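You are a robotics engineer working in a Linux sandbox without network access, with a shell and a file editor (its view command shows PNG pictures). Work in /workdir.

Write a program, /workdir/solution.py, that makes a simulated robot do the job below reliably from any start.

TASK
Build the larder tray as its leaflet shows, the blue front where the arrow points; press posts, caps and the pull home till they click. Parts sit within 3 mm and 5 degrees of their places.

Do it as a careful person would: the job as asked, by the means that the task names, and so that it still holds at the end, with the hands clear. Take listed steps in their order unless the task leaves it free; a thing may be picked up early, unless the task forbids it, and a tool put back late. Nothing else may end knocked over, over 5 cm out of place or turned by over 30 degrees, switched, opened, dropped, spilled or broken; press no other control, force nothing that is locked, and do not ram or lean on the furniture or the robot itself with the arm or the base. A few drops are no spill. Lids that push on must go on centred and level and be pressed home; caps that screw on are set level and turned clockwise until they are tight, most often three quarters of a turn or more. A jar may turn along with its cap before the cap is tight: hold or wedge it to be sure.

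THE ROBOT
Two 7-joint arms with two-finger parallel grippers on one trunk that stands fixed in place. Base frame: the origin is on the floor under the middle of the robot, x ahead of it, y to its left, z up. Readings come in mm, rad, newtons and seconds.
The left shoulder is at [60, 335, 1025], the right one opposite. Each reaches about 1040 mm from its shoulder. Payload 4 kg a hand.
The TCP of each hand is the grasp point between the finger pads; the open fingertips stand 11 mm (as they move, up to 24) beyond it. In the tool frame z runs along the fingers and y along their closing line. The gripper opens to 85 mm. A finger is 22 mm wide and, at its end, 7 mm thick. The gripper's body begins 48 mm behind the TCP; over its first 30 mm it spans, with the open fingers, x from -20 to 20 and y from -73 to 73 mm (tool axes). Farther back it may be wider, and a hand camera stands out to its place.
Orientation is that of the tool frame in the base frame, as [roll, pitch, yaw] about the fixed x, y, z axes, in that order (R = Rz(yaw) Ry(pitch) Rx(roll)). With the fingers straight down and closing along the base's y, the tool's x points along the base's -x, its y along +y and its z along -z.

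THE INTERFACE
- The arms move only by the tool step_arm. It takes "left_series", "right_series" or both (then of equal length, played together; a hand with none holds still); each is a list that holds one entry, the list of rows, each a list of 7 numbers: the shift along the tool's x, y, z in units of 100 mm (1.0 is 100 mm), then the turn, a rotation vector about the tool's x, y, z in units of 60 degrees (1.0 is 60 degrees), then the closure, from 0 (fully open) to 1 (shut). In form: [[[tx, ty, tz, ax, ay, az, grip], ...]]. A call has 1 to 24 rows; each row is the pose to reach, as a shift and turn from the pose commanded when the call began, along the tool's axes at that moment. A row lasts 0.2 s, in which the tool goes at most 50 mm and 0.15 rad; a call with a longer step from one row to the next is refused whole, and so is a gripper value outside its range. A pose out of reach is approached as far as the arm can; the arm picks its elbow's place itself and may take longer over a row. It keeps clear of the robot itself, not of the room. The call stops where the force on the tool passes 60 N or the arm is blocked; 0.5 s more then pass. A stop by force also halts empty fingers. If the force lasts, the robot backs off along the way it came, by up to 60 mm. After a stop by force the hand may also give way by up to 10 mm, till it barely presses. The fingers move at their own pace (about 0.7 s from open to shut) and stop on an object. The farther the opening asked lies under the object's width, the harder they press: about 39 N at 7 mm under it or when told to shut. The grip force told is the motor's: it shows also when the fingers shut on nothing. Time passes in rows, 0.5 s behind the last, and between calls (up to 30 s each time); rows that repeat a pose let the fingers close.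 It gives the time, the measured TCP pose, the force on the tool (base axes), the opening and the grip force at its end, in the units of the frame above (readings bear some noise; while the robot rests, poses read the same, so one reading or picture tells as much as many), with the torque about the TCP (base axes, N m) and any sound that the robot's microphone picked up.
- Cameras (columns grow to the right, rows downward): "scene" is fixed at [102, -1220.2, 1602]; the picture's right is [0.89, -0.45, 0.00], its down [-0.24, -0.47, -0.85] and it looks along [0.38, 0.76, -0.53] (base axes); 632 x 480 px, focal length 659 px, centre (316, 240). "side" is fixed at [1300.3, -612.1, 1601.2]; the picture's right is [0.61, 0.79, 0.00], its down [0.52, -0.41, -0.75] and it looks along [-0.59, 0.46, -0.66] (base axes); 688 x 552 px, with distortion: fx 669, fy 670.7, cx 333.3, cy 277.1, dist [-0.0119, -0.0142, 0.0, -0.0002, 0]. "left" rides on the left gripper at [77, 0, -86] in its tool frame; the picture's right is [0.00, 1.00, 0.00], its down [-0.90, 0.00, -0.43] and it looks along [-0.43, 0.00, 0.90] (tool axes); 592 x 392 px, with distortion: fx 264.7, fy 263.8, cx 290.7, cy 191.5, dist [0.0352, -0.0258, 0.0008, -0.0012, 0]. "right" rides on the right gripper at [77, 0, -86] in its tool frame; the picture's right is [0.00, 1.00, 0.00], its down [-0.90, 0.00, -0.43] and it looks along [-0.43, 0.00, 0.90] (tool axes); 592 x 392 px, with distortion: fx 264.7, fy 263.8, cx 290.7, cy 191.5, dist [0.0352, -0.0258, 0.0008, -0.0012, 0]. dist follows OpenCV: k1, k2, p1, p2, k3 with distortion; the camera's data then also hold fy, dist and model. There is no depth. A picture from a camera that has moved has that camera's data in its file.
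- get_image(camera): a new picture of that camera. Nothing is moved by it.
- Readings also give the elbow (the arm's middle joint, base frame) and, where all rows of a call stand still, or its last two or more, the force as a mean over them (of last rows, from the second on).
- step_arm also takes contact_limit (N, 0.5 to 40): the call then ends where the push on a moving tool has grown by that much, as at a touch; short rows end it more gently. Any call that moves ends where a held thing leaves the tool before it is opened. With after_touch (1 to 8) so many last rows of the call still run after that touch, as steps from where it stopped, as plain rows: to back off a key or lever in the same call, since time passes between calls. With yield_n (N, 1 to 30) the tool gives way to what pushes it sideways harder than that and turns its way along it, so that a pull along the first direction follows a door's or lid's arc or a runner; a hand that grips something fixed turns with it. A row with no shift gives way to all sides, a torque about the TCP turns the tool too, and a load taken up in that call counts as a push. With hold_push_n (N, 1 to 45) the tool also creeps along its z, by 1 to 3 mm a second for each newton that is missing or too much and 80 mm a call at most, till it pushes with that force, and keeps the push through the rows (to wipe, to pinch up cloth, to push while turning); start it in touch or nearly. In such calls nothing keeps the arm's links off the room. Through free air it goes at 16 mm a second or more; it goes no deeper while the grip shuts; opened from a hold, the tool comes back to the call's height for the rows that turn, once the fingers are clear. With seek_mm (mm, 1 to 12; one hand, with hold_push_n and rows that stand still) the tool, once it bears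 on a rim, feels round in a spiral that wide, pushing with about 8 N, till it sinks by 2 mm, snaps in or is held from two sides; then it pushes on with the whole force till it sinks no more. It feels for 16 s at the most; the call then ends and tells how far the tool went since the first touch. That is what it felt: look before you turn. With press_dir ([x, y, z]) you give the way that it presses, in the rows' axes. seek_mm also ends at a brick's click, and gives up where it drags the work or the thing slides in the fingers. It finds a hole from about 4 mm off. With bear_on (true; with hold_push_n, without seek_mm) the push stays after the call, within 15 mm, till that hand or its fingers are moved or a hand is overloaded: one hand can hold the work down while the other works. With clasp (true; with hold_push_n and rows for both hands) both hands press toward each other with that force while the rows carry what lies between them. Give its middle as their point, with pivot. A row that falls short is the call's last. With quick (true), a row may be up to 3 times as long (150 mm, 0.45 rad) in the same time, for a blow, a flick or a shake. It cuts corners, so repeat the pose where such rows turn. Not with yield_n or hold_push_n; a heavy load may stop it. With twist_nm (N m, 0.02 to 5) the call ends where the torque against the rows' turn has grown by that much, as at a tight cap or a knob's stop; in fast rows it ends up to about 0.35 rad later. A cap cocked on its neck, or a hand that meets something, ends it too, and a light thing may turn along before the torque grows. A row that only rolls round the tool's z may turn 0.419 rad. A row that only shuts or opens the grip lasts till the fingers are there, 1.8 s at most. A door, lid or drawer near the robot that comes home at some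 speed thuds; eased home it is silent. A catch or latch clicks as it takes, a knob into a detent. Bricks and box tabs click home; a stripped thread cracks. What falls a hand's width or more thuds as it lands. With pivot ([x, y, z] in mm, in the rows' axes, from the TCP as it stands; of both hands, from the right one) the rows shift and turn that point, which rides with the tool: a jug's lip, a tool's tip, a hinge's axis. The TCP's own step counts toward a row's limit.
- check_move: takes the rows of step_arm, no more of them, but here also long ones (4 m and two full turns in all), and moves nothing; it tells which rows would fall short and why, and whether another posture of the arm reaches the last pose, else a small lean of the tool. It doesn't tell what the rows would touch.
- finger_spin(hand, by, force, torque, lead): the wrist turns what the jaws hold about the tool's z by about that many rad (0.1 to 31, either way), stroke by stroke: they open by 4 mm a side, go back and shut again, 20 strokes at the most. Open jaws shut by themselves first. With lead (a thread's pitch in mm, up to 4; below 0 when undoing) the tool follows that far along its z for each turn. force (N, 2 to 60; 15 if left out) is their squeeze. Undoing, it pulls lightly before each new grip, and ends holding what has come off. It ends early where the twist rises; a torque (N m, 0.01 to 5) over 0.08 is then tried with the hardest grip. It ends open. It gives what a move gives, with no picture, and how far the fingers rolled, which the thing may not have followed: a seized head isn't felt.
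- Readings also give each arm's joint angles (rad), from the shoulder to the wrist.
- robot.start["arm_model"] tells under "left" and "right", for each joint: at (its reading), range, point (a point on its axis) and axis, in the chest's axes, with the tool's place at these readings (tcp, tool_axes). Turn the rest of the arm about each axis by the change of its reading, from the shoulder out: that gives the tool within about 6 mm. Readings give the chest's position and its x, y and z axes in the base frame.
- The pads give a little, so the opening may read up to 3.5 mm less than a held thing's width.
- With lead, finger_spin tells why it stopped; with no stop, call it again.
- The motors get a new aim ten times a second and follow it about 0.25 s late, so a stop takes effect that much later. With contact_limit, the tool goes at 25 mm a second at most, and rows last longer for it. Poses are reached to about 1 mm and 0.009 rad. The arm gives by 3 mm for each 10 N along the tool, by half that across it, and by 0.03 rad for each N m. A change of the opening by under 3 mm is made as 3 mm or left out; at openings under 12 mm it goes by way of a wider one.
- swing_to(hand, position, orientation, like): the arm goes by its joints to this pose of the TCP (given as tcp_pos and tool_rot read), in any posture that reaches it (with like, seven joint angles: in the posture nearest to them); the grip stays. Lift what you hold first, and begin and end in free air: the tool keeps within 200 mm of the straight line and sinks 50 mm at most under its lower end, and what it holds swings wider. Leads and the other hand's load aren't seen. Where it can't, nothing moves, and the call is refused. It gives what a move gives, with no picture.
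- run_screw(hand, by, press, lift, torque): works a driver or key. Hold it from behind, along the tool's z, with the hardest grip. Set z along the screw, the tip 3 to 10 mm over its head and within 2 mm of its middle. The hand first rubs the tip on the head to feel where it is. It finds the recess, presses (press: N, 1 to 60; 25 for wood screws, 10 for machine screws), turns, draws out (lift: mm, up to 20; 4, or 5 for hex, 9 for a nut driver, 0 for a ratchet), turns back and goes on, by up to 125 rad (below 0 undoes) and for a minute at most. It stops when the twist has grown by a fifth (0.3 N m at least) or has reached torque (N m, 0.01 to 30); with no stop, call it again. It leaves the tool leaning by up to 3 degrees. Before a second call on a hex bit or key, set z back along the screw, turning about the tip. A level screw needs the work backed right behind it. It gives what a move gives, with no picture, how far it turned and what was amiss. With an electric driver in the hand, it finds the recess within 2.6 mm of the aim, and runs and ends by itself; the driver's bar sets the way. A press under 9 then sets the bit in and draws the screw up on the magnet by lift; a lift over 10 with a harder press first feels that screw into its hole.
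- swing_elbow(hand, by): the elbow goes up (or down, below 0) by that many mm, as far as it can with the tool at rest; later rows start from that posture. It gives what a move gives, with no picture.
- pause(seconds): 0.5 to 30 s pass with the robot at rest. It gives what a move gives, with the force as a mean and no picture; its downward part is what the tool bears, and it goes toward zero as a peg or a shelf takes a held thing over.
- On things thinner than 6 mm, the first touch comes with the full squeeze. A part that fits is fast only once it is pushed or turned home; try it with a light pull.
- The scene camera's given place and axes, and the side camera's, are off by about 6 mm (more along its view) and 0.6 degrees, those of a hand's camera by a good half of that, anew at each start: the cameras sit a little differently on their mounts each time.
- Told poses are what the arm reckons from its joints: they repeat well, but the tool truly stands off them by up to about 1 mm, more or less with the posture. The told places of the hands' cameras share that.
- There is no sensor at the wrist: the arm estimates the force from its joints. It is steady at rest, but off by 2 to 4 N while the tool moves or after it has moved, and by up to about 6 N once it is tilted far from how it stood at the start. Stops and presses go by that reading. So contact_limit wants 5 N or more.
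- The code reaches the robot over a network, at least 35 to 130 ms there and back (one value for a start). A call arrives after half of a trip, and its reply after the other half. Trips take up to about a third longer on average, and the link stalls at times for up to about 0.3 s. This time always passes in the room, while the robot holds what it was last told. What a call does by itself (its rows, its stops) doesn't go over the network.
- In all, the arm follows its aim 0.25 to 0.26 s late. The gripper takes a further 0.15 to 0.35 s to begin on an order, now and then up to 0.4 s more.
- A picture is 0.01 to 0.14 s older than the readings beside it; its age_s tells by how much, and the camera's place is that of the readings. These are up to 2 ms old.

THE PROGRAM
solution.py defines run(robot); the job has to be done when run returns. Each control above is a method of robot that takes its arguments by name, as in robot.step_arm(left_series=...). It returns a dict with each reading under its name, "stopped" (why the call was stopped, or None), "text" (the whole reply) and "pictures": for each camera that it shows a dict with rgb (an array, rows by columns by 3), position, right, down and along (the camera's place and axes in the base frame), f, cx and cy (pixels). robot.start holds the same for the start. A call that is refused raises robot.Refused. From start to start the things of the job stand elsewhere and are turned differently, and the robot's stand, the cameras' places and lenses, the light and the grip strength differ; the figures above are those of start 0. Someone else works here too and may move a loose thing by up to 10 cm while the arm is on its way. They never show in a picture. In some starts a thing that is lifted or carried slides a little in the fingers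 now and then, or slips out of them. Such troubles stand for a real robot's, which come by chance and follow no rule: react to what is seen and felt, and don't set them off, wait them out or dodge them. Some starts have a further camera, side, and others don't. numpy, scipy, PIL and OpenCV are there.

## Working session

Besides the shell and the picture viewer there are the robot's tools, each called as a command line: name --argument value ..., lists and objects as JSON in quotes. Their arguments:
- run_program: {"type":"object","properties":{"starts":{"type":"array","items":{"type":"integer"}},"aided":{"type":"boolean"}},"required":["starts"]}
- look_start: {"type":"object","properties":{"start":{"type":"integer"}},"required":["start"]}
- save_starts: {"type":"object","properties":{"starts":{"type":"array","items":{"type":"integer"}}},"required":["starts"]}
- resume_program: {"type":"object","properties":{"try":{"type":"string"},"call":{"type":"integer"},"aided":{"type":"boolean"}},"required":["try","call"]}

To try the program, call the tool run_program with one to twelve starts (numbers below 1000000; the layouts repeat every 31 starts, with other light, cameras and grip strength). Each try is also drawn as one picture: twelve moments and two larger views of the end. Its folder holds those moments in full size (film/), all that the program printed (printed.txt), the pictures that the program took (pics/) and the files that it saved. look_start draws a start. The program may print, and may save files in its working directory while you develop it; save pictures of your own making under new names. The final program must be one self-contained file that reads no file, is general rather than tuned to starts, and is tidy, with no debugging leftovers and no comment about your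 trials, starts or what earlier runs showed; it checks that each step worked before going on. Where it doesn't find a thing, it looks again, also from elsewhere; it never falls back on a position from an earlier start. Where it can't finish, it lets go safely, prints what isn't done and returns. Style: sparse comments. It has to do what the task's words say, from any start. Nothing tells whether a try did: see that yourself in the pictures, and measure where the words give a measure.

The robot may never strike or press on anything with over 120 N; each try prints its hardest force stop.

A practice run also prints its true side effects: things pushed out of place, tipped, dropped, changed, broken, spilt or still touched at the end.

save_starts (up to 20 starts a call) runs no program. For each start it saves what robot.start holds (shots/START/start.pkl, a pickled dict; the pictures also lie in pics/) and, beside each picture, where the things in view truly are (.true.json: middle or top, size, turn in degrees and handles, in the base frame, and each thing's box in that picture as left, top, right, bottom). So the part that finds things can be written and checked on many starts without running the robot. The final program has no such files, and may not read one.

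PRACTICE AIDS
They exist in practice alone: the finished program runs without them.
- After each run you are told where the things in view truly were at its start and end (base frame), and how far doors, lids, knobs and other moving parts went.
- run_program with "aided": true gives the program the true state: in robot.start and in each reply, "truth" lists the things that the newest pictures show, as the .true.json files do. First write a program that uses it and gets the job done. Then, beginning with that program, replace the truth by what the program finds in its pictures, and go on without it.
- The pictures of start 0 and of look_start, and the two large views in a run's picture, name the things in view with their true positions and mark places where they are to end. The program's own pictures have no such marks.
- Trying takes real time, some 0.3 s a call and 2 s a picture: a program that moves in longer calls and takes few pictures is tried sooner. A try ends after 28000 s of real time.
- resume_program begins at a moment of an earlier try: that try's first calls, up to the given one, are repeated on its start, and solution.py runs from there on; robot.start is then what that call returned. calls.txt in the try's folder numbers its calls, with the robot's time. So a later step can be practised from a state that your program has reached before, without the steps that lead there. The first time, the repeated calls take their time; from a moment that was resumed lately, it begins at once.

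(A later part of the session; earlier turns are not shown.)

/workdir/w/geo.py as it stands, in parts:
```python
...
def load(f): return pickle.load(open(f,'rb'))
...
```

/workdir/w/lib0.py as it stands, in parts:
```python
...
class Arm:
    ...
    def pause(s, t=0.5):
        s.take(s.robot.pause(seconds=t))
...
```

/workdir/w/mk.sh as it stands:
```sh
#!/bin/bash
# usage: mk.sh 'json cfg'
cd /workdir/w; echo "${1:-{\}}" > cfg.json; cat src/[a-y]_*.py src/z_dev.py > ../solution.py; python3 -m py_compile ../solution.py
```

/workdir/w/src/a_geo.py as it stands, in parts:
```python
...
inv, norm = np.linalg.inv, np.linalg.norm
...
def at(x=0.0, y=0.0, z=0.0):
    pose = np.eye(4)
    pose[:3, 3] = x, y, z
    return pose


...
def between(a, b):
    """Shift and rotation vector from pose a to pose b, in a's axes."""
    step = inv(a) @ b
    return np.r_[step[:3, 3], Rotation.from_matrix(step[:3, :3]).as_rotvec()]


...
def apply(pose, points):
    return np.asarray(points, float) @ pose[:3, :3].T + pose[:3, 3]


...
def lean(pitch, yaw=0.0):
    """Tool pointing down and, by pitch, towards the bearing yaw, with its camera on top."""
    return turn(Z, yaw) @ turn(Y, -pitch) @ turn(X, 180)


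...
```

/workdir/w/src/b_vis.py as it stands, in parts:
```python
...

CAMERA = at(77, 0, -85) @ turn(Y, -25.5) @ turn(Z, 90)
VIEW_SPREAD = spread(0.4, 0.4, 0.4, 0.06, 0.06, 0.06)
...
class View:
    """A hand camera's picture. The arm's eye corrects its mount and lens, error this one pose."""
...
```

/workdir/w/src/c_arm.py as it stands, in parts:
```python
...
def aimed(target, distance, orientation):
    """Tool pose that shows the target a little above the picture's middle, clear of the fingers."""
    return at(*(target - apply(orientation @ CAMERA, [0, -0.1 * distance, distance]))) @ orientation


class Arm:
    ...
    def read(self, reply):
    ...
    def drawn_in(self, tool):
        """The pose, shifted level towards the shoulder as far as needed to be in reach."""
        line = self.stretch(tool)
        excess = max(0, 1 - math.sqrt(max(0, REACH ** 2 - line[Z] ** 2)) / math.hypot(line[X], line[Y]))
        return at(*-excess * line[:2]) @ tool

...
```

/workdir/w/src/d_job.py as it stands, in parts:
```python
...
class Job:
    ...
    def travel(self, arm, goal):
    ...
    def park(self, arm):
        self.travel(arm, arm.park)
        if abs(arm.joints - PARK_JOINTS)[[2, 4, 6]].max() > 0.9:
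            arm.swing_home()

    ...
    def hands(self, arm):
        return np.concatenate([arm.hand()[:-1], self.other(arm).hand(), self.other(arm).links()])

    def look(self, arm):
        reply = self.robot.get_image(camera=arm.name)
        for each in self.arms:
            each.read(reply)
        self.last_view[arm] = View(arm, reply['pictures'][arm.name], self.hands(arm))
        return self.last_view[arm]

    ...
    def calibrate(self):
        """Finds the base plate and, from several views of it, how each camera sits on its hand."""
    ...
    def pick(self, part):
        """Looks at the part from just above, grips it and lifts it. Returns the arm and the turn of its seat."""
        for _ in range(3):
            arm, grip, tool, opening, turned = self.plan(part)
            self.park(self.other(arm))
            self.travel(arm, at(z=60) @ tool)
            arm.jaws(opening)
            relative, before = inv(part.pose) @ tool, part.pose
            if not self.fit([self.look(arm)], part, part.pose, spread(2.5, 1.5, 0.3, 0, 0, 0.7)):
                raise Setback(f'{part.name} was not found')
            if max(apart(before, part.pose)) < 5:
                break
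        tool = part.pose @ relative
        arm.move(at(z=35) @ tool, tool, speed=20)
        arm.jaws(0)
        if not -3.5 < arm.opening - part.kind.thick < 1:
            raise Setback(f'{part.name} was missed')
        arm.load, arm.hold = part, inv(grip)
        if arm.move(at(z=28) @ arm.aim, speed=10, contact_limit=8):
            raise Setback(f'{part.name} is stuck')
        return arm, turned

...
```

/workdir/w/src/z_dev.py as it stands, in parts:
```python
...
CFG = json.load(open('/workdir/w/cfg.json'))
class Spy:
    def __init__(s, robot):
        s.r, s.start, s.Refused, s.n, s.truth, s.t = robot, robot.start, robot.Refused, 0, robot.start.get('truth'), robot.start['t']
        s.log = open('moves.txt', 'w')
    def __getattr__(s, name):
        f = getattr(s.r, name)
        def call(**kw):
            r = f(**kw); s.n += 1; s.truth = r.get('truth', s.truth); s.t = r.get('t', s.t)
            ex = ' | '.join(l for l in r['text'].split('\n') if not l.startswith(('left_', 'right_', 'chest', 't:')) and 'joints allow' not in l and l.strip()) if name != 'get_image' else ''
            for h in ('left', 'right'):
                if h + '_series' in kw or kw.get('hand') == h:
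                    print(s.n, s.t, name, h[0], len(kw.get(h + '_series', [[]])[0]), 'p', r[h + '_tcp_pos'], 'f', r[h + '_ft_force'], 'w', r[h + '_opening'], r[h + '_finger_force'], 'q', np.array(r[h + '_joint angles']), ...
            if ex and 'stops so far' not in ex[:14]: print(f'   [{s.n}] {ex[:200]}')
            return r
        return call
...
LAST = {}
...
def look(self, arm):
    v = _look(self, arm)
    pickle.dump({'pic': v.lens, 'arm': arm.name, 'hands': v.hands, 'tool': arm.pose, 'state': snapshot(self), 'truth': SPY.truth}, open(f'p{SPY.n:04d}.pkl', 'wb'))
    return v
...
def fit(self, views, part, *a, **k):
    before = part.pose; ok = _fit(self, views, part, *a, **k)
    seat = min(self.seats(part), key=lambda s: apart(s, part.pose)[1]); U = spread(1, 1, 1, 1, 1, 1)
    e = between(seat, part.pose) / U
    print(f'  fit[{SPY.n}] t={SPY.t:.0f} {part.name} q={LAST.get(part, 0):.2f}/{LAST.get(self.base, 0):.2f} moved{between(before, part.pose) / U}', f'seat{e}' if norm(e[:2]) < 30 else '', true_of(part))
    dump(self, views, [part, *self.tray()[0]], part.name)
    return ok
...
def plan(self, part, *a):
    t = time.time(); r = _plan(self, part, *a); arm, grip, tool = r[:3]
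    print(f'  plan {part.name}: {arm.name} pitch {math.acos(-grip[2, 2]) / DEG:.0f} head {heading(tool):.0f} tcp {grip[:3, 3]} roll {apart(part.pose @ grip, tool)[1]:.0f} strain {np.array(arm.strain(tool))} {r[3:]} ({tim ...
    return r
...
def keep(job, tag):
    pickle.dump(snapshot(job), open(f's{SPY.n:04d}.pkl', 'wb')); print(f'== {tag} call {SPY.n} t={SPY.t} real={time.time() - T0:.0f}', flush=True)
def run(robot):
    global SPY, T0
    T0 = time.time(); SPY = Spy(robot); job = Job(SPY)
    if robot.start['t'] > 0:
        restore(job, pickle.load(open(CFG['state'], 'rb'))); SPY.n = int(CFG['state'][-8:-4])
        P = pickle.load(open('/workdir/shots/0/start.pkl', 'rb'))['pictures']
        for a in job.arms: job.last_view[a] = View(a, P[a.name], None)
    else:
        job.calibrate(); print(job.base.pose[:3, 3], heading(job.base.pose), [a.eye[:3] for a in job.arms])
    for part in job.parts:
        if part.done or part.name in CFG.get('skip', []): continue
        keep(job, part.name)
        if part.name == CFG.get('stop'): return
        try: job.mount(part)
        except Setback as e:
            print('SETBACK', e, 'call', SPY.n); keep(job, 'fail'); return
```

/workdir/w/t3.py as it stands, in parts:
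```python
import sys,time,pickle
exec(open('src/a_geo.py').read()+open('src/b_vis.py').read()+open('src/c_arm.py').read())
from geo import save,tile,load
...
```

resume_program --try "runs/012_start0" --call 227 --aided true

```text
start 0: the program crashed; ended at 355 s after 4 calls; force stops 0; side effects: none; picture: runs/013_start0/film.png
truly, at the start (base frame, mm): side pane middle [695.0, 390.0, 785.0], turned 0.0 degrees; gallery rail middle [695.0, 235.0, 770.0], turned 0.0 degrees; side pane middle [695.0, 340.0, 785.0], turned 0.0 degrees; gallery rail middle [695.0, 187.0, 770.0], turned 0.0 degrees; front panel middle [763.0, -448.0, 803.0], turned -90.0 degrees; back panel middle [763.0, -396.0, 803.0], turned -90.0 degrees; long divider middle [695.0, 288.0, 781.0], turned 0.0 degrees; cross divider middle [763.0, -344.0, 781.0], turned -90.0 degrees; cross divider middle [763.0, -292.0, 781.0], turned -90.0 degrees; corner post middle [625.0, -271.0, 811.0], turned -90.0 degrees; post cap middle [550.0, -314.0, 758.0], turned -34.0 degrees; corner post middle [625.0, -327.0, 811.0], turned -90.0 degrees; post cap middle [558.0, -206.0, 758.0], turned 123.0 degrees; corner post middle [625.0, -383.0, 811.0], turned -90.0 degrees; post cap middle [560.0, -386.0, 758.0], turned -90.0 degrees; corner post middle [625.0, -439.0, 811.0], turned -90.0 degrees
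truly, at the end (base frame, mm): side pane middle [695.0, 390.0, 785.0], turned 0.0 degrees; gallery rail middle [695.0, 235.0, 770.0], turned 0.0 degrees; side pane middle [695.0, 340.0, 785.0], turned 0.0 degrees; gallery rail middle [695.0, 187.0, 770.0], turned 0.0 degrees; front panel middle [763.0, -448.0, 803.0], turned -90.0 degrees; back panel middle [763.0, -396.0, 803.0], turned -90.0 degrees; long divider middle [715.0, -30.0, 788.0], turned -90.0 degrees; cross divider middle [763.0, -344.0, 781.0], turned -90.0 degrees; cross divider middle [715.0, -80.0, 788.0], turned -90.0 degrees; corner post middle [805.0, 119.0, 814.0], turned 0.0 degrees; post cap middle [550.0, -314.0, 758.0], turned -34.0 degrees; corner post middle [805.0, -181.0, 814.0], turned 180.0 degrees; post cap middle [558.0, -206.0, 758.0], turned 123.0 degrees; corner post middle [625.0, 120.0, 814.0], turned -91.0 degrees; post cap middle [560.0, -386.0, 758.0], turned -90.0 degrees; corner post middle [625.0, -180.0, 814.0], turned -91.0 degrees
== cross divider 2 call 227 t=347.5 real=0
  plan cross divider 2: right pitch 15 head 0 tcp [18.14  0.   64.45] roll 2 strain [-50.17  50.2    1.46] (15.45, 0) (0.6s)
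Traceback (most recent call last):
  File "solution.py", line 1078, in run
    try: job.mount(part)
         ~~~~~~~~~^^^^^^
  File "solution.py", line 981, in mount
    arm, turned = self.pick(part)
                  ~~~~~~~~~^^^^^^
  File "solution.py", line 886, in pick
    if not self.fit([self.look(arm)], part, part.pose, spread(2.5, 1.5, 0.3, 0, 0, 0.7)):
                     ~~~~~~~~~^^^^^
  File "solution.py", line 1044, in look
    v = _look(self, arm)
  File "solution.py", line 748, in look
    each.read(reply)
    ~~~~~~~~~^^^^^^^
  File "solution.py", line 531, in read
    self.pose = at(*reply[f'{self.name}_tcp_pos'])
                    ~~~~~^^^^^^^^^^^^^^^^^^^^^^^^
KeyError: 'left_tcp_pos'
```

```bash
cd /workdir/w; python3 - <<'E'
import pickle,numpy as np
from scipy.spatial.transform import Rotation
np.set_printoptions(precision=4,suppress=True)
for n in (0,1,2,3,17):
    S=pickle.load(open(f'../shots/{n}/start.pkl','rb'))
    for a in ('left','right'):
        p=S['pictures'][a]; T=np.eye(4); T[:3,3]=S[a+'_tcp_pos']; T[:3,:3]=Rotation.from_euler('xyz',S[a+'_tool_rot']).as_matrix()
        C=np.eye(4); C[:3,3]=p['position']; C[:3,:3]=np.array([p['right'],p['down'],p['along']]).T
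        M=np.linalg.inv(T)@C; print(n,a,M[:3,3],M[:3,2],M[:3,0],p['f'],p['rgb'].shape)
print(p['position'],p['right'],S['left_tool_rot'])
E
```

```text
0 left [ 77.0005   0.3121 -85.1999] [-0.4306 -0.0009  0.9026] [-0.0001  1.      0.0009] 264.7 (392, 592, 3)
0 right [ 76.5004  -0.3158 -86.3996] [-0.4307  0.0003  0.9025] [-0.0012  1.     -0.0009] 264.7 (392, 592, 3)
1 left [ 76.4     -0.1053 -85.3   ] [-0.4299  0.0006  0.9028] [0.0017 1.     0.0002] 264.7 (392, 592, 3)
1 right [ 77.2996  -0.6105 -86.6003] [-0.4308  0.0005  0.9024] [0.0033 1.     0.001 ] 264.7 (392, 592, 3)
2 left [ 76.8999   0.2108 -85.4001] [-0.43    0.0002  0.9029] [-0.0013  1.     -0.0008] 264.7 (392, 592, 3)
2 right [ 76.2264  -0.0043 -86.8526] [-0.4295 -0.0005  0.9031] [-0.0002  1.      0.0004] 264.7 (392, 592, 3)
3 left [ 77.1724   0.3282 -85.8456] [-0.4314 -0.0008  0.9022] [-0.0013  1.      0.0003] 264.7 (392, 592, 3)
3 right [ 76.3008   0.2533 -86.1999] [-0.4315  0.0004  0.9021] [ 0.0005  1.     -0.0002] 264.7 (392, 592, 3)
17 left [ 77.0002  -0.0268 -85.4   ] [-0.4288 -0.001   0.9035] [-0.0013  1.      0.0005] 264.7 (392, 592, 3)
17 right [ 76.5261   0.284  -86.7538] [-0.4285 -0.      0.9036] [-0.0014  1.     -0.0006] 264.7 (392, 592, 3)
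[ 394.3 -413.5 1143.4] [-0.0002  1.     -0.001 ] [3.141, 0.0, -3.14]
```

```bash
cd /workdir/w; python3 - <<'E'
p='src/d_job.py'; s=open(p).read()
a=s.index("        reply = self.robot.get_image(camera=arm.name)"); b=s.index("        return self.last_view[arm]")
s=s[:a]+'''        for _ in range(3):
            picture = self.robot.get_image(camera=arm.name)['pictures'][arm.name]
            if norm(picture['position'] - (arm.pose @ CAMERA)[:3, 3]) < 1.8:
                break
            arm.read(self.robot.pause(seconds=0.5))
        self.last_view[arm] = View(arm, picture, self.hands(arm))
'''+s[b:]
open(p,'w').write(s)
p='src/b_vis.py'; s=open(p).read()
s=s.replace("CAMERA = at(77, 0, -85)","CAMERA = at(77, 0, -86)")
open(p,'w').write(s)
E
./mk.sh '{"skip":["cap 1","cap 2","cap 3","cap 4"],"relay":1,"state":"/workdir/runs/012_start0/s0227.pkl"}'
```

```text
(no output)
```

resume_program --try "runs/012_start0" --call 227 --aided true

```text
start 0: the program ran to its end; ended at 697 s after 223 calls; force stops 0; side effects: none; picture: runs/014_start0/film.png
truly, at the start (base frame, mm): side pane middle [695.0, 390.0, 785.0], turned 0.0 degrees; gallery rail middle [695.0, 235.0, 770.0], turned 0.0 degrees; side pane middle [695.0, 340.0, 785.0], turned 0.0 degrees; gallery rail middle [695.0, 187.0, 770.0], turned 0.0 degrees; front panel middle [763.0, -448.0, 803.0], turned -90.0 degrees; back panel middle [763.0, -396.0, 803.0], turned -90.0 degrees; long divider middle [695.0, 288.0, 781.0], turned 0.0 degrees; cross divider middle [763.0, -344.0, 781.0], turned -90.0 degrees; cross divider middle [763.0, -292.0, 781.0], turned -90.0 degrees; corner post middle [625.0, -271.0, 811.0], turned -90.0 degrees; post cap middle [550.0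, -314.0, 758.0], turned -34.0 degrees; corner post middle [625.0, -327.0, 811.0], turned -90.0 degrees; post cap middle [558.0, -206.0, 758.0], turned 123.0 degrees; corner post middle [625.0, -383.0, 811.0], turned -90.0 degrees; post cap middle [560.0, -386.0, 758.0], turned -90.0 degrees; corner post middle [625.0, -439.0, 811.0], turned -90.0 degrees
truly, at the end (base frame, mm): side pane middle [625.0, -30.0, 797.0], turned -90.0 degrees; gallery rail middle [805.0, -30.0, 854.0], turned 90.0 degrees; side pane middle [805.0, -31.0, 797.0], turned -90.0 degrees; gallery rail middle [625.0, -30.0, 854.0], turned -90.0 degrees; front panel middle [716.0, 119.0, 815.0], turned -90.0 degrees; back panel middle [715.0, -180.0, 815.0], turned -90.0 degrees; long divider middle [715.0, -30.0, 788.0], turned -90.0 degrees; cross divider middle [715.0, 20.0, 788.0], turned -90.0 degrees; cross divider middle [715.0, -80.0, 788.0], turned -90.0 degrees; corner post middle [806.0, 120.0, 814.0], turned 0.0 degrees; post cap middle [550.0, -314.0, 758.0], turned -34.0 degrees; corner post middle [805.0, -180.0, 814.0], turned 179.0 degrees; post cap middle [558.0, -206.0, 758.0], turned 123.0 degrees; corner post middle [626.0, 120.0, 814.0], turned -91.0 degrees; post cap middle [560.0, -386.0, 758.0], turned -90.0 degrees; corner post middle [625.0, -180.0, 814.0], turned -91.0 degrees
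q=0.91/0.74 moved[-0.1   0.31 -0.45  0.28  0.22  0.02] seat[-0.27  0.35 -0.45  0.28  0.22  0.07] true[0.99 0.29 0.53] yaw -90.0 tilt 0
== rail 1 call 363 t=560.9 real=290
  plan rail 1: right pitch 45 head -0 tcp [-8.91  0.   18.1 ] roll 0 strain [-28.87  48.61  32.77] (21.0, 0) (0.5s)
  fit[367] t=568 rail 1 q=0.94/0.56 moved[ 0.1  -0.16 -0.05  0.   -0.   -0.09]  true[-0.14  0.36  0.13] yaw 0.0 tilt 0
  fit[375] t=585 rail 1 q=0.92/0.56 moved[-1.24 -0.38 -0.34 -0.29 -0.19 -0.35] seat[-2.86 -0.09 29.94 -6.2   0.1  -0.62] true[0.41 0.23 0.17] yaw 89.0 tilt 6
  fit[378] t=587 rail 1 q=0.88/0.68 moved[-0.26  0.27 -0.07 -0.15  0.02  0.03] seat[-0.25  0.01 30.1  -7.06 -0.16 -0.15] true[0.59 0.83 0.03] yaw 90.0 tilt 7
  fit[383] t=592 rail 1 q=0.87/0.57 moved[-0.05 -0.36 -0.1  -0.01  0.02  0.22] seat[ 0.04 -0.55 10.89 -6.44  0.12  0.19] true[-0.13  0.43  0.23] yaw 90.0 tilt 6
  fit[388] t=598 rail 1 q=0.85/0.68 moved[-0.12 -0.43 -0.12 -0.52 -0.08  0.16] seat[ 0.   -0.65 -0.12 -0.52 -0.08  0.18] true[0.37 0.6  0.2 ] yaw 90.0 tilt 0
== rail 2 call 388 t=598.2 real=340
  plan rail 2: left pitch 20 head 3 tcp [-5.38  0.   22.78] roll 8 strain [-22.37  22.7   13.62] (23.4, 1) (0.3s)
  fit[393] t=612 rail 2 q=0.69/0.76 moved[-0.38  0.13 -0.15 -0.    0.   -0.04]  true[0.41 0.07 0.23] yaw 0.0 tilt 0
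  fit[402] t=630 rail 2 q=0.88/0.72 moved[0.17 0.51 0.38 0.63 0.2  0.13] seat[ 0.15  0.21 30.48  0.61  0.2  -0.29] true[-0.89 -0.23  0.6 ] yaw -91.0 tilt 1
  fit[407] t=635 rail 2 q=0.88/0.73 moved[-0.87 -0.55  1.1   0.87  0.43  0.13] seat[-0.6  -0.47 12.11  0.82  0.29  0.36] true[ 0.4  -0.46 -1.03] yaw -90.0 tilt 0
  fit[412] t=641 rail 2 q=0.93/0.75 moved[0.59 0.53 0.25 1.1  0.07 0.11] seat[-0.27  0.3   0.25  1.1   0.07 -0.01] true[-0.57 -0.29 -0.16] yaw -90.0 tilt 0
== pull call 412 t=641.4 real=395
  plan pull: right pitch 35 head 90 tcp [6.17 0.   9.19] roll 0 strain [-52.72  78.21  70.36] (65.0, 0) (0.1s)
  fit[416] t=652 pull q=0.89/0.87 moved[ 0.9  -2.09 -0.08  0.    0.   -0.14]  
  fit[425] t=668 pull q=0.77/0.48 moved[-1.02  0.1  -0.47  0.05  2.46  0.01] seat[-0.66 -0.42 23.9  -0.31  2.34  0.15] 
  fit[428] t=670 pull q=0.86/0.49 moved[0.79 0.   0.68 0.07 0.72 0.03] seat[ 0.17  0.67 24.02 -0.04  0.88  0.22] 
  fit[433] t=676 pull q=0.85/0.58 moved[-0.34  0.2  -0.06 -0.03  0.46  0.07] seat[-0.26  0.09  4.34 -0.07  0.14  0.37] 
  fit[438] t=681 pull q=0.90/0.57 moved[ 0.24 -0.27  1.62 -1.33  0.86 -0.2 ] seat[ 0.15 -0.27  1.62 -1.33  0.86 -0.21] 
   [449] heard: snap
```

```bash
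cd /workdir/runs/014_start0; head -48 printed.txt | cut -c1-200; grep -n "heard\|stopped\|reach" moves.txt | cut -c1-60,150-400
```

```text
== cross divider 2 call 227 t=347.5 real=0
  plan cross divider 2: right pitch 15 head 0 tcp [18.14  0.   64.45] roll 2 strain [-50.17  50.2    1.46] (15.45, 0) (0.5s)
  fit[231] t=355 cross divider 2 q=0.93/0.89 moved[ 0.61  0.7  -0.02 -0.    0.    0.01]  true[ 0.08 -0.41  0.1 ] yaw -90.0 tilt 0
  fit[239] t=370 cross divider 2 q=0.84/0.98 moved[-0.45 -0.59 -0.96 -0.23 -0.14 -0.08] seat[ 0.55 -0.6  63.47 -0.14 -0.43 -0.12] true[ 0.74  0.68 -0.39] yaw -90.0 tilt 1
  fit[244] t=375 cross divider 2 q=0.92/0.98 moved[ 0.09  0.18  0.32  0.02 -0.13  0.04] seat[-0.04  0.2  45.46  0.1  -0.05  0.41] true[0.17 0.1  0.62] yaw -90.0 tilt 1
  fit[248] t=379 cross divider 2 q=0.96/0.95 moved[ 0.1  -0.27 -0.37 -0.16 -0.01 -0.02] seat[ 0.48 -0.32 20.09 -0.12 -0.07 -0.15] true[ 0.58  0.56 -0.01] yaw -90.0 tilt 1
  fit[252] t=383 cross divider 2 q=0.94/0.97 moved[-0.19 -0.03 -0.09  0.05  0.23  0.01] seat[-0.03 -0.43  0.01 -0.12  0.17  0.03] true[-0.04  0.5   0.08] yaw -90.0 tilt 0
  fit[257] t=388 cross divider 2 q=0.97/0.97 moved[-0.03  0.02 -0.1  -0.35 -0.03  0.06] seat[ 0.04  0.02 -0.1  -0.35 -0.03  0.04] true[ 0.06 -0.04  0.19] yaw -90.0 tilt 0
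== side pane 1 call 257 t=388.0 real=53
  plan side pane 1: left pitch 50 head -0 tcp [-6.51  0.   56.13] roll 0 strain [34.22 34.24  1.35] (15.0, 1) (3.4s)
  fit[261] t=401 side pane 1 q=0.92/0.79 moved[-1.38 -0.14 -0.05  0.    0.   -0.1 ]  true[1.21 0.34 0.13] yaw 0.0 tilt 0
  fit[270] t=418 side pane 1 q=0.91/0.96 moved[ 0.75  1.19 -0.25  0.93 -0.31 -0.07] seat[  1.44  -0.26 109.67   8.84  -0.05  -0.12] true[-0.56 -0.32  0.76] yaw -90.0 tilt 8
  fit[275] t=424 side pane 1 q=0.89/0.97 moved[ 0.53  0.08 -0.3  -0.1   0.02 -0.02] seat[ 0.91 -0.19 90.9   8.04 -0.15 -0.11] true[-1.29  0.18  0.47] yaw -90.0 tilt 7
  fit[279] t=428 side pane 1 q=0.91/0.97 moved[ 0.06 -0.15 -0.19 -0.25 -0.06 -0.13] seat[-0.62  0.75 74.95  7.71  0.05 -0.1 ] true[-1.38 -0.11  0.4 ] yaw -90.0 tilt 7
  fit[284] t=434 side pane 1 q=0.90/0.97 moved[ 0.37 -0.27 -1.39 -0.79 -0.09 -0.  ] seat[ 0.56 -0.26 -1.39 -0.79 -0.09 -0.01] true[-0.64 -0.17  1.48] yaw -90.0 tilt 0
== side pane 2 call 284 t=434.3 real=115
  plan side pane 2: left pitch 20 head -0 tcp [-3.72  0.   58.73] roll 0 strain [-26.96  27.07   5.64] (15.0, 1) (0.1s)
  fit[288] t=443 side pane 2 q=0.85/0.00 moved[ 0.13  0.17 -0.09  0.    0.    0.05]  true[-0.36  0.02  0.17] yaw 0.0 tilt 0
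  fit[296] t=459 side pane 2 q=0.78/0.88 moved[-0.76  0.28  0.83  0.25 -0.33 -0.09] seat[ -0.65   1.22 111.2    0.44  -0.56  -0.15] true[-0.04 -1.2   0.88] yaw -90.0 tilt 0
  fit[301] t=464 side pane 2 q=0.94/0.78 moved[ 0.32  0.74 -0.25  0.43  0.04  0.05] seat[ 0.44  1.04 90.81  0.71  0.28 -0.01] true[-0.89 -0.97  0.27] yaw -90.0 tilt 0
  fit[305] t=469 side pane 2 q=0.92/0.78 moved[-0.09 -0.03  0.12  0.1  -0.06 -0.05] seat[-0.12  0.35 75.53  0.2   0.05 -0.04] true[-0.4  -0.71  0.55] yaw -90.0 tilt 1
  fit[310] t=477 side pane 2 q=0.88/0.82 moved[ 0.28 -0.54 -0.67 -0.04  0.44  0.21] seat[ 0.63 -0.35 -0.67 -0.04  0.44  0.21] true[-0.64 -1.11  0.76] yaw -90.0 tilt 0
== back panel call 310 t=477.0 real=177
  plan back panel: right pitch 20 head -0 tcp [-3.72  0.   94.73] roll 0 strain [-40.73  40.81   5.13] (15.0, 0) (0.1s)
  fit[314] t=487 back panel q=0.84/0.85 moved[ 0.02  0.86 -0.02  0.    0.    0.2 ]  true[ 0.73 -0.58  0.1 ] yaw -90.0 tilt 0
  fit[323] t=504 back panel q=0.90/0.95 moved[ 0.17 -1.23 -0.53 -0.37 -0.01  0.08] seat[  0.03  -0.54 109.13  -0.28  -0.     0.08] true[ 0.33 -0.03 -0.04] yaw -90.0 tilt 0
  fit[328] t=508 back panel q=0.87/0.95 moved[-0.02  0.58 -0.2   0.08 -0.24  0.14] seat[ 0.    0.84 90.53  0.18 -0.36  0.1 ] true[0.84 0.25 0.55] yaw -90.0 tilt 1
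  fit[332] t=512 back panel q=0.83/0.94 moved[ 0.13 -0.31  0.5  -0.1  -0.04  0.02] seat[-0.31 -0.88 75.22 -0.36 -0.11  0.13] true[ 0.69  0.64 -0.13] yaw -90.0 tilt 0
  fit[337] t=521 back panel q=0.87/0.92 moved[-0.43  0.34  0.21  0.12  0.13 -0.18] seat[-0.53  0.35  0.21  0.12  0.13 -0.2 ] true[ 0.62 -0.19 -0.12] yaw -90.0 tilt 0
== front panel call 337 t=520.7 real=236
  plan front panel: right pitch 25 head -0 tcp [-4.55  0.   94.8 ] roll 0 strain [-32.18  32.64   9.21] (15.0, 0) (0.1s)
  fit[341] t=529 front panel q=0.74/0.76 moved[ 0.5   0.73 -0.07  0.    0.   -0.09]  true[ 0.32 -0.45  0.16] yaw -90.0 tilt 0
  fit[349] t=544 front panel q=0.88/0.80 moved[ 0.34 -0.59 -0.33 -0.24  0.14 -0.26] seat[  1.76   0.15 110.66  -0.42   0.04  -0.22] true[ 0.21 -0.14  0.42] yaw -90.0 tilt 0
  fit[354] t=549 front panel q=0.86/0.80 moved[-0.16  0.1   0.57 -0.02 -0.03 -0.02] seat[ 0.21  0.07 92.05  0.04 -0.15  0.29] true[-0.14  0.29  0.04] yaw -90.0 tilt 0
  fit[358] t=553 front panel q=0.86/0.80 moved[-0.2  -0.18 -0.29 -0.09  0.11 -0.01] seat[ 1.03 -0.45 74.86 -0.16 -0.11  0.17] true[0.12 0.69 0.22] yaw -90.0 tilt 0
  fit[363] t=561 front panel q=0.91/0.74 moved[-0.1   0.31 -0.45  0.28  0.22  0.02] seat[-0.27  0.35 -0.45  0.28  0.22  0.07] true[0.99 0.29 0.53] yaw -90.0 tilt 0
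== rail 1 call 363 t=560.9 real=290
  plan rail 1: right pitch 45 head -0 tcp [-8.91  0.   18.1 ] roll 0 strain [-28.87  48.61  32.77] (21.0, 0) (0.5s)
  fit[367] t=568 rail 1 q=0.94/0.56 moved[ 0.1  -0.16 -0.05  0.   -0.   -0.09]  true[-0.14  0.36  0.13] yaw 0.0 tilt 0
  fit[375] t=585 rail 1 q=0.92/0.56 moved[-1.24 -0.38 -0.34 -0.29 -0.19 -0.35] seat[-2.86 -0.09 29.94 -6.2   0.1  -0.62] true[0.41 0.23 0.17] yaw 89.0 tilt 6
  fit[378] t=587 rail 1 q=0.88/0.68 moved[-0.26  0.27 -0.07 -0.15  0.02  0.03] seat[-0.25  0.01 30.1  -7.06 -0.16 -0.15] true[0.59 0.83 0.03] yaw 90.0 tilt 7
  fit[383] t=592 rail 1 q=0.87/0.57 moved[-0.05 -0.36 -0.1  -0.01  0.02  0.22] seat[ 0.04 -0.55 10.89 -6.44  0.12  0.19] true[-0.13  0.43  0.23] yaw 90.0 tilt 6
  fit[388] t=598 rail 1 q=0.85/0.68 moved[-0.12 -0.43 -0.12 -0.52 -0.08  0.16] seat[ 0.   -0.65 -0.12 -0.52 -0.08  0.18] true[0.37 0.6  0.2 ] yaw 90.0 tilt 0
== rail 2 call 388 t=598.2 real=340
  plan rail 2: left pitch 20 head 3 tcp [-5.38  0.   22.78] roll 8 strain [-22.37  22.7   13.62] (23.4, 1) (0.3s)
  fit[393] t=612 rail 2 q=0.69/0.76 moved[-0.38  0.13 -0.15 -0.    0.   -0.04]  true[0.41 0.07 0.23] yaw 0.0 tilt 0
  fit[402] t=630 rail 2 q=0.88/0.72 moved[0.17 0.51 0.38 0.63 0.2  0.13] seat[ 0.15  0.21 30.48  0.61  0.2  -0.29] true[-0.89 -0.23  0.6 ] yaw -91.0 tilt 1
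  fit[407] t=635 rail 2 q=0.88/0.73 moved[-0.87 -0.55  1.1   0.87  0.43  0.13] seat[-0.6  -0.47 12.11  0.82  0.29  0.36] true[ 0.4  -0.46 -1.03] yaw -90.0 tilt 0
150:449 694.1 step_arm r 2 p [715.3, 121.9, 889.4] f [-4.8, eard: snap
```

View /workdir/runs/014_start0/film.png

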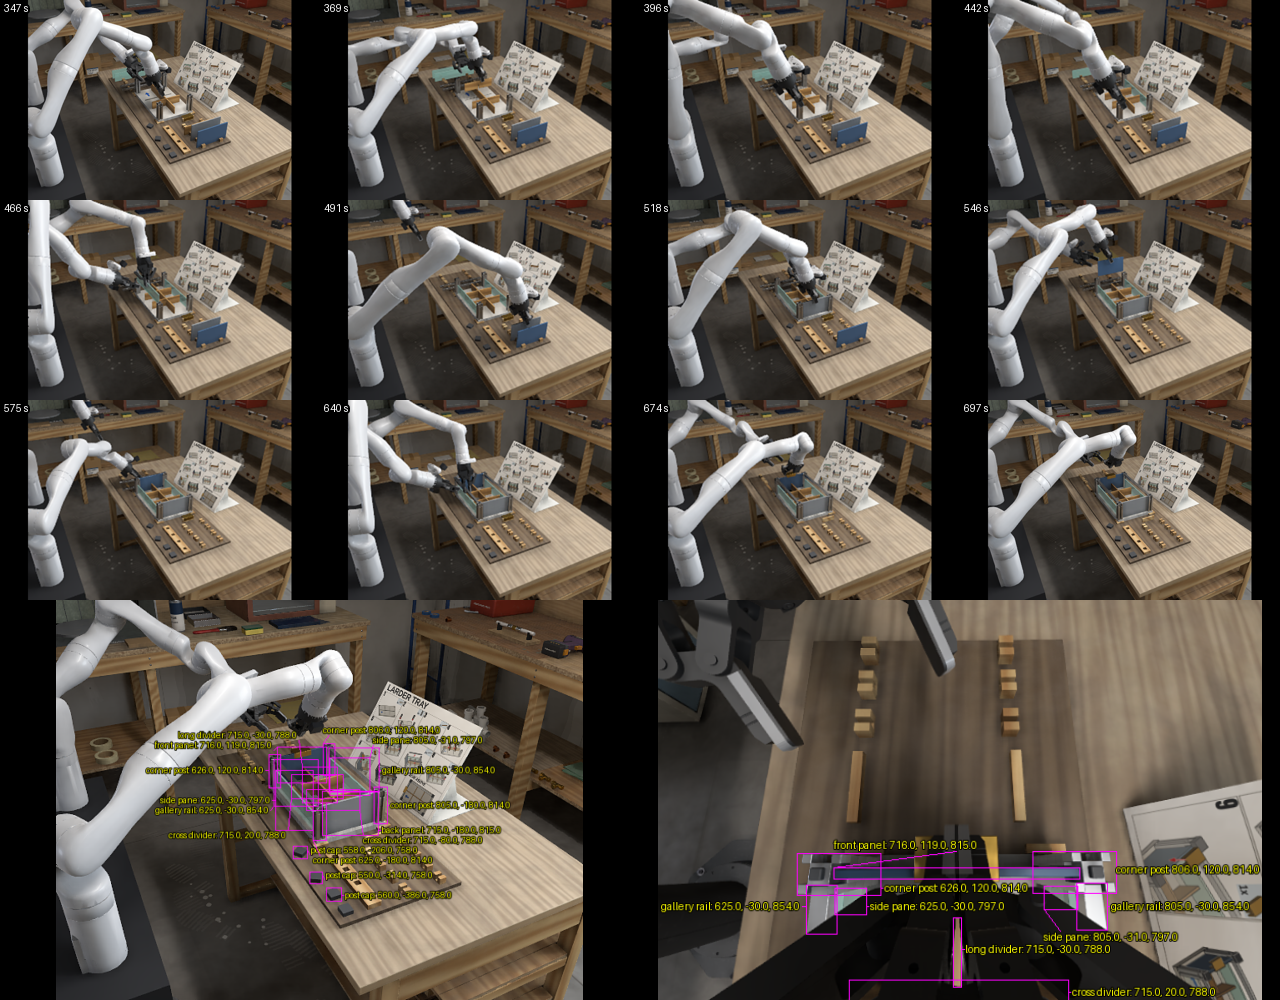

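```bash
cd /workdir/w; python3 - <<'E'
p='src/z_dev.py'; s=open(p).read()
s=s.replace("class Spy:","""LOG = open('log.txt', 'w')
def log(*a): print(*a, file=LOG, flush=True)
def say(*a): log(*a); print(*a, flush=True)
class Spy:""")
s=s.replace("""print(f'   [{s.n}] {ex[:200]}')""","""(log if ex == 'heard: snap' else say)(f'   [{s.n}] {ex[:200]}')""")
s=s.replace("""    print(f'  fit[""","""    m = between(before, part.pose) / U
    (say if norm(m[:3]) > 4.5 or norm(m[3:]) > 3 or LAST.get(part, 0) < 0.6 else log)(f'  fit[""")
s=s.replace("    print(f'  plan ","    log(f'  plan ").replace("""print(f'== {tag} call {SPY.n} t={SPY.t} real={time.time() - T0:.0f}', flush=True)""","""log(f'== {tag} call {SPY.n} t={SPY.t} real={time.time() - T0:.0f}')""")
s=s.replace("job.calibrate(); print(","job.calibrate(); log(")
s=s.replace("print('SETBACK', e, 'call', SPY.n); keep(job, 'fail'); return","""say('SETBACK', e, 'call', SPY.n); keep(job, 'fail'); return
    keep(job, 'end')
    if CFG.get('survey'):
        for a in job.arms: job.park(a)
        for a, x, y, pitch, d in ((1, -130, -330, 15, 330), (1, -130, -100, 15, 330), (1, 60, -330, 25, 330), (0, -130, 100, 15, 330), (0, 140, 0, 25, 330)):
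            arm = job.arms[a]; job.travel(arm, arm.drawn_in(aimed(apply(job.base.pose, [x, y, -16]), d, lean(pitch)))); job.look(arm)
    say('done', SPY.n, round(time.time() - T0))""")
open(p,'w').write(s)
E
./mk.sh '{"skip":["cap 1","cap 2","cap 3","cap 4"],"survey":1}'
```

```text
(no output)
```

run_program --starts '[21,5,20,9]' --aided true

```text
start 21: the program ran to its end; ended at 528 s after 341 calls; force stops 0; side effects: wp front is still touched; picture: runs/015_start21/film.png
truly, at the start (base frame, mm): side pane middle [695.0, 290.0, 785.0], turned 0.0 degrees; gallery rail middle [695.0, 135.0, 770.0], turned 0.0 degrees; side pane middle [695.0, 240.0, 785.0], turned 0.0 degrees; gallery rail middle [695.0, 87.0, 770.0], turned 0.0 degrees; front panel middle [763.0, -548.0, 803.0], turned -90.0 degrees; back panel middle [763.0, -496.0, 803.0], turned -90.0 degrees; long divider middle [695.0, 188.0, 781.0], turned 0.0 degrees; cross divider middle [763.0, -444.0, 781.0], turned -90.0 degrees; cross divider middle [763.0, -392.0, 781.0], turned -90.0 degrees; corner post middle [625.0, -371.0, 811.0], turned -90.0 degrees; post cap middle [560.0, -370.0, 758.0], turned -90.0 degrees; corner post middle [625.0, -427.0, 811.0], turned -90.0 degrees; post cap middle [558.0, -311.0, 758.0], turned 152.0 degrees; corner post middle [625.0, -483.0, 811.0], turned -90.0 degrees; post cap middle [571.0, -494.0, 758.0], turned 41.0 degrees; corner post middle [625.0, -539.0, 811.0], turned -90.0 degrees
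truly, at the end (base frame, mm): side pane middle [624.0, -130.0, 797.0], turned -90.0 degrees; gallery rail middle [695.0, 135.0, 770.0], turned 0.0 degrees; side pane middle [805.0, -129.0, 797.0], turned 90.0 degrees; gallery rail middle [695.0, 87.0, 770.0], turned 0.0 degrees; front panel middle [718.0, -43.0, 929.0], turned -90.0 degrees; back panel middle [715.0, -279.0, 815.0], turned -90.0 degrees; long divider middle [715.0, -130.0, 788.0], turned -90.0 degrees; cross divider middle [715.0, -80.0, 788.0], turned -90.0 degrees; cross divider middle [714.0, -180.0, 788.0], turned -90.0 degrees; corner post middle [804.0, 20.0, 814.0], turned 0.0 degrees; post cap middle [560.0, -370.0, 758.0], turned -90.0 degrees; corner post middle [805.0, -280.0, 814.0], turned -1.0 degrees; post cap middle [558.0, -311.0, 758.0], turned 152.0 degrees; corner post middle [624.0, 20.0, 814.0], turned 1.0 degrees; post cap middle [571.0, -494.0, 758.0], turned 41.0 degrees; corner post middle [625.0, -280.0, 814.0], turned -89.0 degrees
  fit[222] t=341 cross divider 2 q=0.57/0.89 moved[-0.74 -0.33 -0.22 -0.   -0.    0.03]  true[ 0.63 -0.27  1.04] yaw -90.0 tilt 0
   [341] right hand out of reach, approached as far as the arm can: row 17 (row 17: joint 7 at its end (1 is at the shoulder); short by 38.0 mm and 0.0 rad)
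SETBACK the right arm was stopped (out of reach) call 341

start 5: the program ran to its end; ended at 156 s after 97 calls; force stops 0; side effects: none; picture: runs/015_start5/film.png
truly, at the start (base frame, mm): side pane middle [695.0, 340.0, 785.0], turned 0.0 degrees; gallery rail middle [695.0, 185.0, 770.0], turned 0.0 degrees; side pane middle [695.0, 290.0, 785.0], turned 0.0 degrees; gallery rail middle [695.0, 137.0, 770.0], turned 0.0 degrees; front panel middle [763.0, -498.0, 803.0], turned -90.0 degrees; back panel middle [763.0, -446.0, 803.0], turned -90.0 degrees; long divider middle [695.0, 238.0, 781.0], turned 0.0 degrees; cross divider middle [763.0, -394.0, 781.0], turned -90.0 degrees; cross divider middle [763.0, -342.0, 781.0], turned -90.0 degrees; corner post middle [625.0, -321.0, 811.0], turned -90.0 degrees; post cap middle [564.0, -159.0, 758.0], turned -92.0 degrees; corner post middle [625.0, -377.0, 811.0], turned -90.0 degrees; post cap middle [502.0, -497.0, 746.0], turned 2.0 degrees; corner post middle [625.0, -433.0, 811.0], turned -90.0 degrees; post cap middle [570.0, -307.0, 758.0], turned -121.0 degrees; corner post middle [625.0, -489.0, 811.0], turned -90.0 degrees
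truly, at the end (base frame, mm): side pane middle [695.0, 340.0, 785.0], turned 0.0 degrees; gallery rail middle [695.0, 185.0, 770.0], turned 0.0 degrees; side pane middle [695.0, 290.0, 785.0], turned 0.0 degrees; gallery rail middle [695.0, 137.0, 770.0], turned 0.0 degrees; front panel middle [763.0, -498.0, 803.0], turned -90.0 degrees; back panel middle [763.0, -446.0, 803.0], turned -90.0 degrees; long divider middle [695.0, 238.0, 781.0], turned 0.0 degrees; cross divider middle [763.0, -394.0, 781.0], turned -90.0 degrees; cross divider middle [763.0, -342.0, 781.0], turned -90.0 degrees; corner post middle [805.0, 70.0, 814.0], turned 0.0 degrees; post cap middle [564.0, -159.0, 758.0], turned -92.0 degrees; corner post middle [805.0, -230.0, 814.0], turned 0.0 degrees; post cap middle [502.0, -497.0, 746.0], turned 2.0 degrees; corner post middle [625.0, -433.0, 811.0], turned -90.0 degrees; post cap middle [570.0, -307.0, 758.0], turned -121.0 degrees; corner post middle [625.0, -489.0, 811.0], turned -90.0 degrees
   [97] right hand out of reach, approached as far as the arm can: row 5 (row 5: joint 7 at its end (1 is at the shoulder); short by 23.0 mm and 0.122 rad)
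SETBACK the right arm was stopped (out of reach) call 97

start 20: the program ran to its end; ended at 164 s after 97 calls; force stops 0; side effects: none; picture: runs/015_start20/film.png
truly, at the start (base frame, mm): side pane middle [695.0, 340.0, 785.0], turned 0.0 degrees; gallery rail middle [695.0, 185.0, 770.0], turned 0.0 degrees; side pane middle [695.0, 290.0, 785.0], turned 0.0 degrees; gallery rail middle [695.0, 137.0, 770.0], turned 0.0 degrees; front panel middle [763.0, -498.0, 803.0], turned -90.0 degrees; back panel middle [763.0, -446.0, 803.0], turned -90.0 degrees; long divider middle [695.0, 238.0, 781.0], turned 0.0 degrees; cross divider middle [763.0, -394.0, 781.0], turned -90.0 degrees; cross divider middle [763.0, -342.0, 781.0], turned -90.0 degrees; corner post middle [625.0, -321.0, 811.0], turned -90.0 degrees; post cap middle [547.0, -277.0, 758.0], turned -136.0 degrees; corner post middle [625.0, -377.0, 811.0], turned -90.0 degrees; post cap middle [575.0, -168.0, 758.0], turned 75.0 degrees; corner post middle [625.0, -433.0, 811.0], turned -90.0 degrees; post cap middle [516.0, -152.0, 753.0], turned -90.0 degrees; corner post middle [625.0, -489.0, 811.0], turned -90.0 degrees
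truly, at the end (base frame, mm): side pane middle [695.0, 340.0, 785.0], turned 0.0 degrees; gallery rail middle [695.0, 185.0, 770.0], turned 0.0 degrees; side pane middle [695.0, 290.0, 785.0], turned 0.0 degrees; gallery rail middle [695.0, 137.0, 770.0], turned 0.0 degrees; front panel middle [763.0, -498.0, 803.0], turned -90.0 degrees; back panel middle [763.0, -446.0, 803.0], turned -90.0 degrees; long divider middle [695.0, 238.0, 781.0], turned 0.0 degrees; cross divider middle [763.0, -394.0, 781.0], turned -90.0 degrees; cross divider middle [763.0, -342.0, 781.0], turned -90.0 degrees; corner post middle [805.0, 69.0, 814.0], turned 0.0 degrees; post cap middle [547.0, -277.0, 758.0], turned -136.0 degrees; corner post middle [805.0, -231.0, 814.0], turned -1.0 degrees; post cap middle [575.0, -168.0, 758.0], turned 75.0 degrees; corner post middle [625.0, -433.0, 811.0], turned -90.0 degrees; post cap middle [516.0, -152.0, 753.0], turned -90.0 degrees; corner post middle [625.0, -489.0, 811.0], turned -90.0 degrees
  fit[72] t=132 post 2 q=0.69/0.95 moved[-0.18 -1.86  5.1  -0.19  0.02  0.64] seat[-0.06 -0.91 28.74 -0.53  0.11  0.43] true[ 0.79 -0.28 -1.38] yaw 0.0 tilt 1
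   [97] right hand out of reach, approached as far as the arm can: row 5 (row 5: joint 7 at its end (1 is at the shoulder); short by 23.0 mm and 0.122 rad)
SETBACK the right arm was stopped (out of reach) call 97

start 9: the program ran to its end; ended at 158 s after 96 calls; force stops 0; side effects: wp post1 is still touched; picture: runs/015_start9/film.png
truly, at the start (base frame, mm): side pane middle [695.0, 490.0, 785.0], turned 0.0 degrees; gallery rail middle [695.0, 335.0, 770.0], turned 0.0 degrees; side pane middle [695.0, 440.0, 785.0], turned 0.0 degrees; gallery rail middle [695.0, 287.0, 770.0], turned 0.0 degrees; front panel middle [763.0, -348.0, 803.0], turned -90.0 degrees; back panel middle [763.0, -296.0, 803.0], turned -90.0 degrees; long divider middle [695.0, 388.0, 781.0], turned 0.0 degrees; cross divider middle [763.0, -244.0, 781.0], turned -90.0 degrees; cross divider middle [763.0, -192.0, 781.0], turned -90.0 degrees; corner post middle [625.0, -171.0, 811.0], turned -90.0 degrees; post cap middle [715.0, -384.0, 753.0], turned -177.0 degrees; corner post middle [625.0, -227.0, 811.0], turned -90.0 degrees; post cap middle [540.0, -81.0, 758.0], turned -158.0 degrees; corner post middle [625.0, -283.0, 811.0], turned -90.0 degrees; post cap middle [610.0, -385.0, 753.0], turned -94.0 degrees; corner post middle [625.0, -339.0, 811.0], turned -90.0 degrees
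truly, at the end (base frame, mm): side pane middle [695.0, 490.0, 785.0], turned 0.0 degrees; gallery rail middle [695.0, 335.0, 770.0], turned 0.0 degrees; side pane middle [695.0, 440.0, 785.0], turned 0.0 degrees; gallery rail middle [695.0, 287.0, 770.0], turned 0.0 degrees; front panel middle [763.0, -348.0, 803.0], turned -90.0 degrees; back panel middle [763.0, -296.0, 803.0], turned -90.0 degrees; long divider middle [695.0, 388.0, 781.0], turned 0.0 degrees; cross divider middle [763.0, -244.0, 781.0], turned -90.0 degrees; cross divider middle [763.0, -192.0, 781.0], turned -90.0 degrees; corner post middle [805.0, 219.0, 814.0], turned 1.0 degrees; post cap middle [715.0, -385.0, 753.0], turned -177.0 degrees; corner post middle [806.0, -81.0, 815.0], turned 0.0 degrees; post cap middle [540.0, -81.0, 758.0], turned -158.0 degrees; corner post middle [625.0, -283.0, 811.0], turned -90.0 degrees; post cap middle [610.0, -385.0, 753.0], turned -93.0 degrees; corner post middle [625.0, -339.0, 811.0], turned -90.0 degrees
SETBACK the left arm was stopped (stopped in row 2 (left hand): the arm was blocked; the commanded pose is now the measured one) call 96
```

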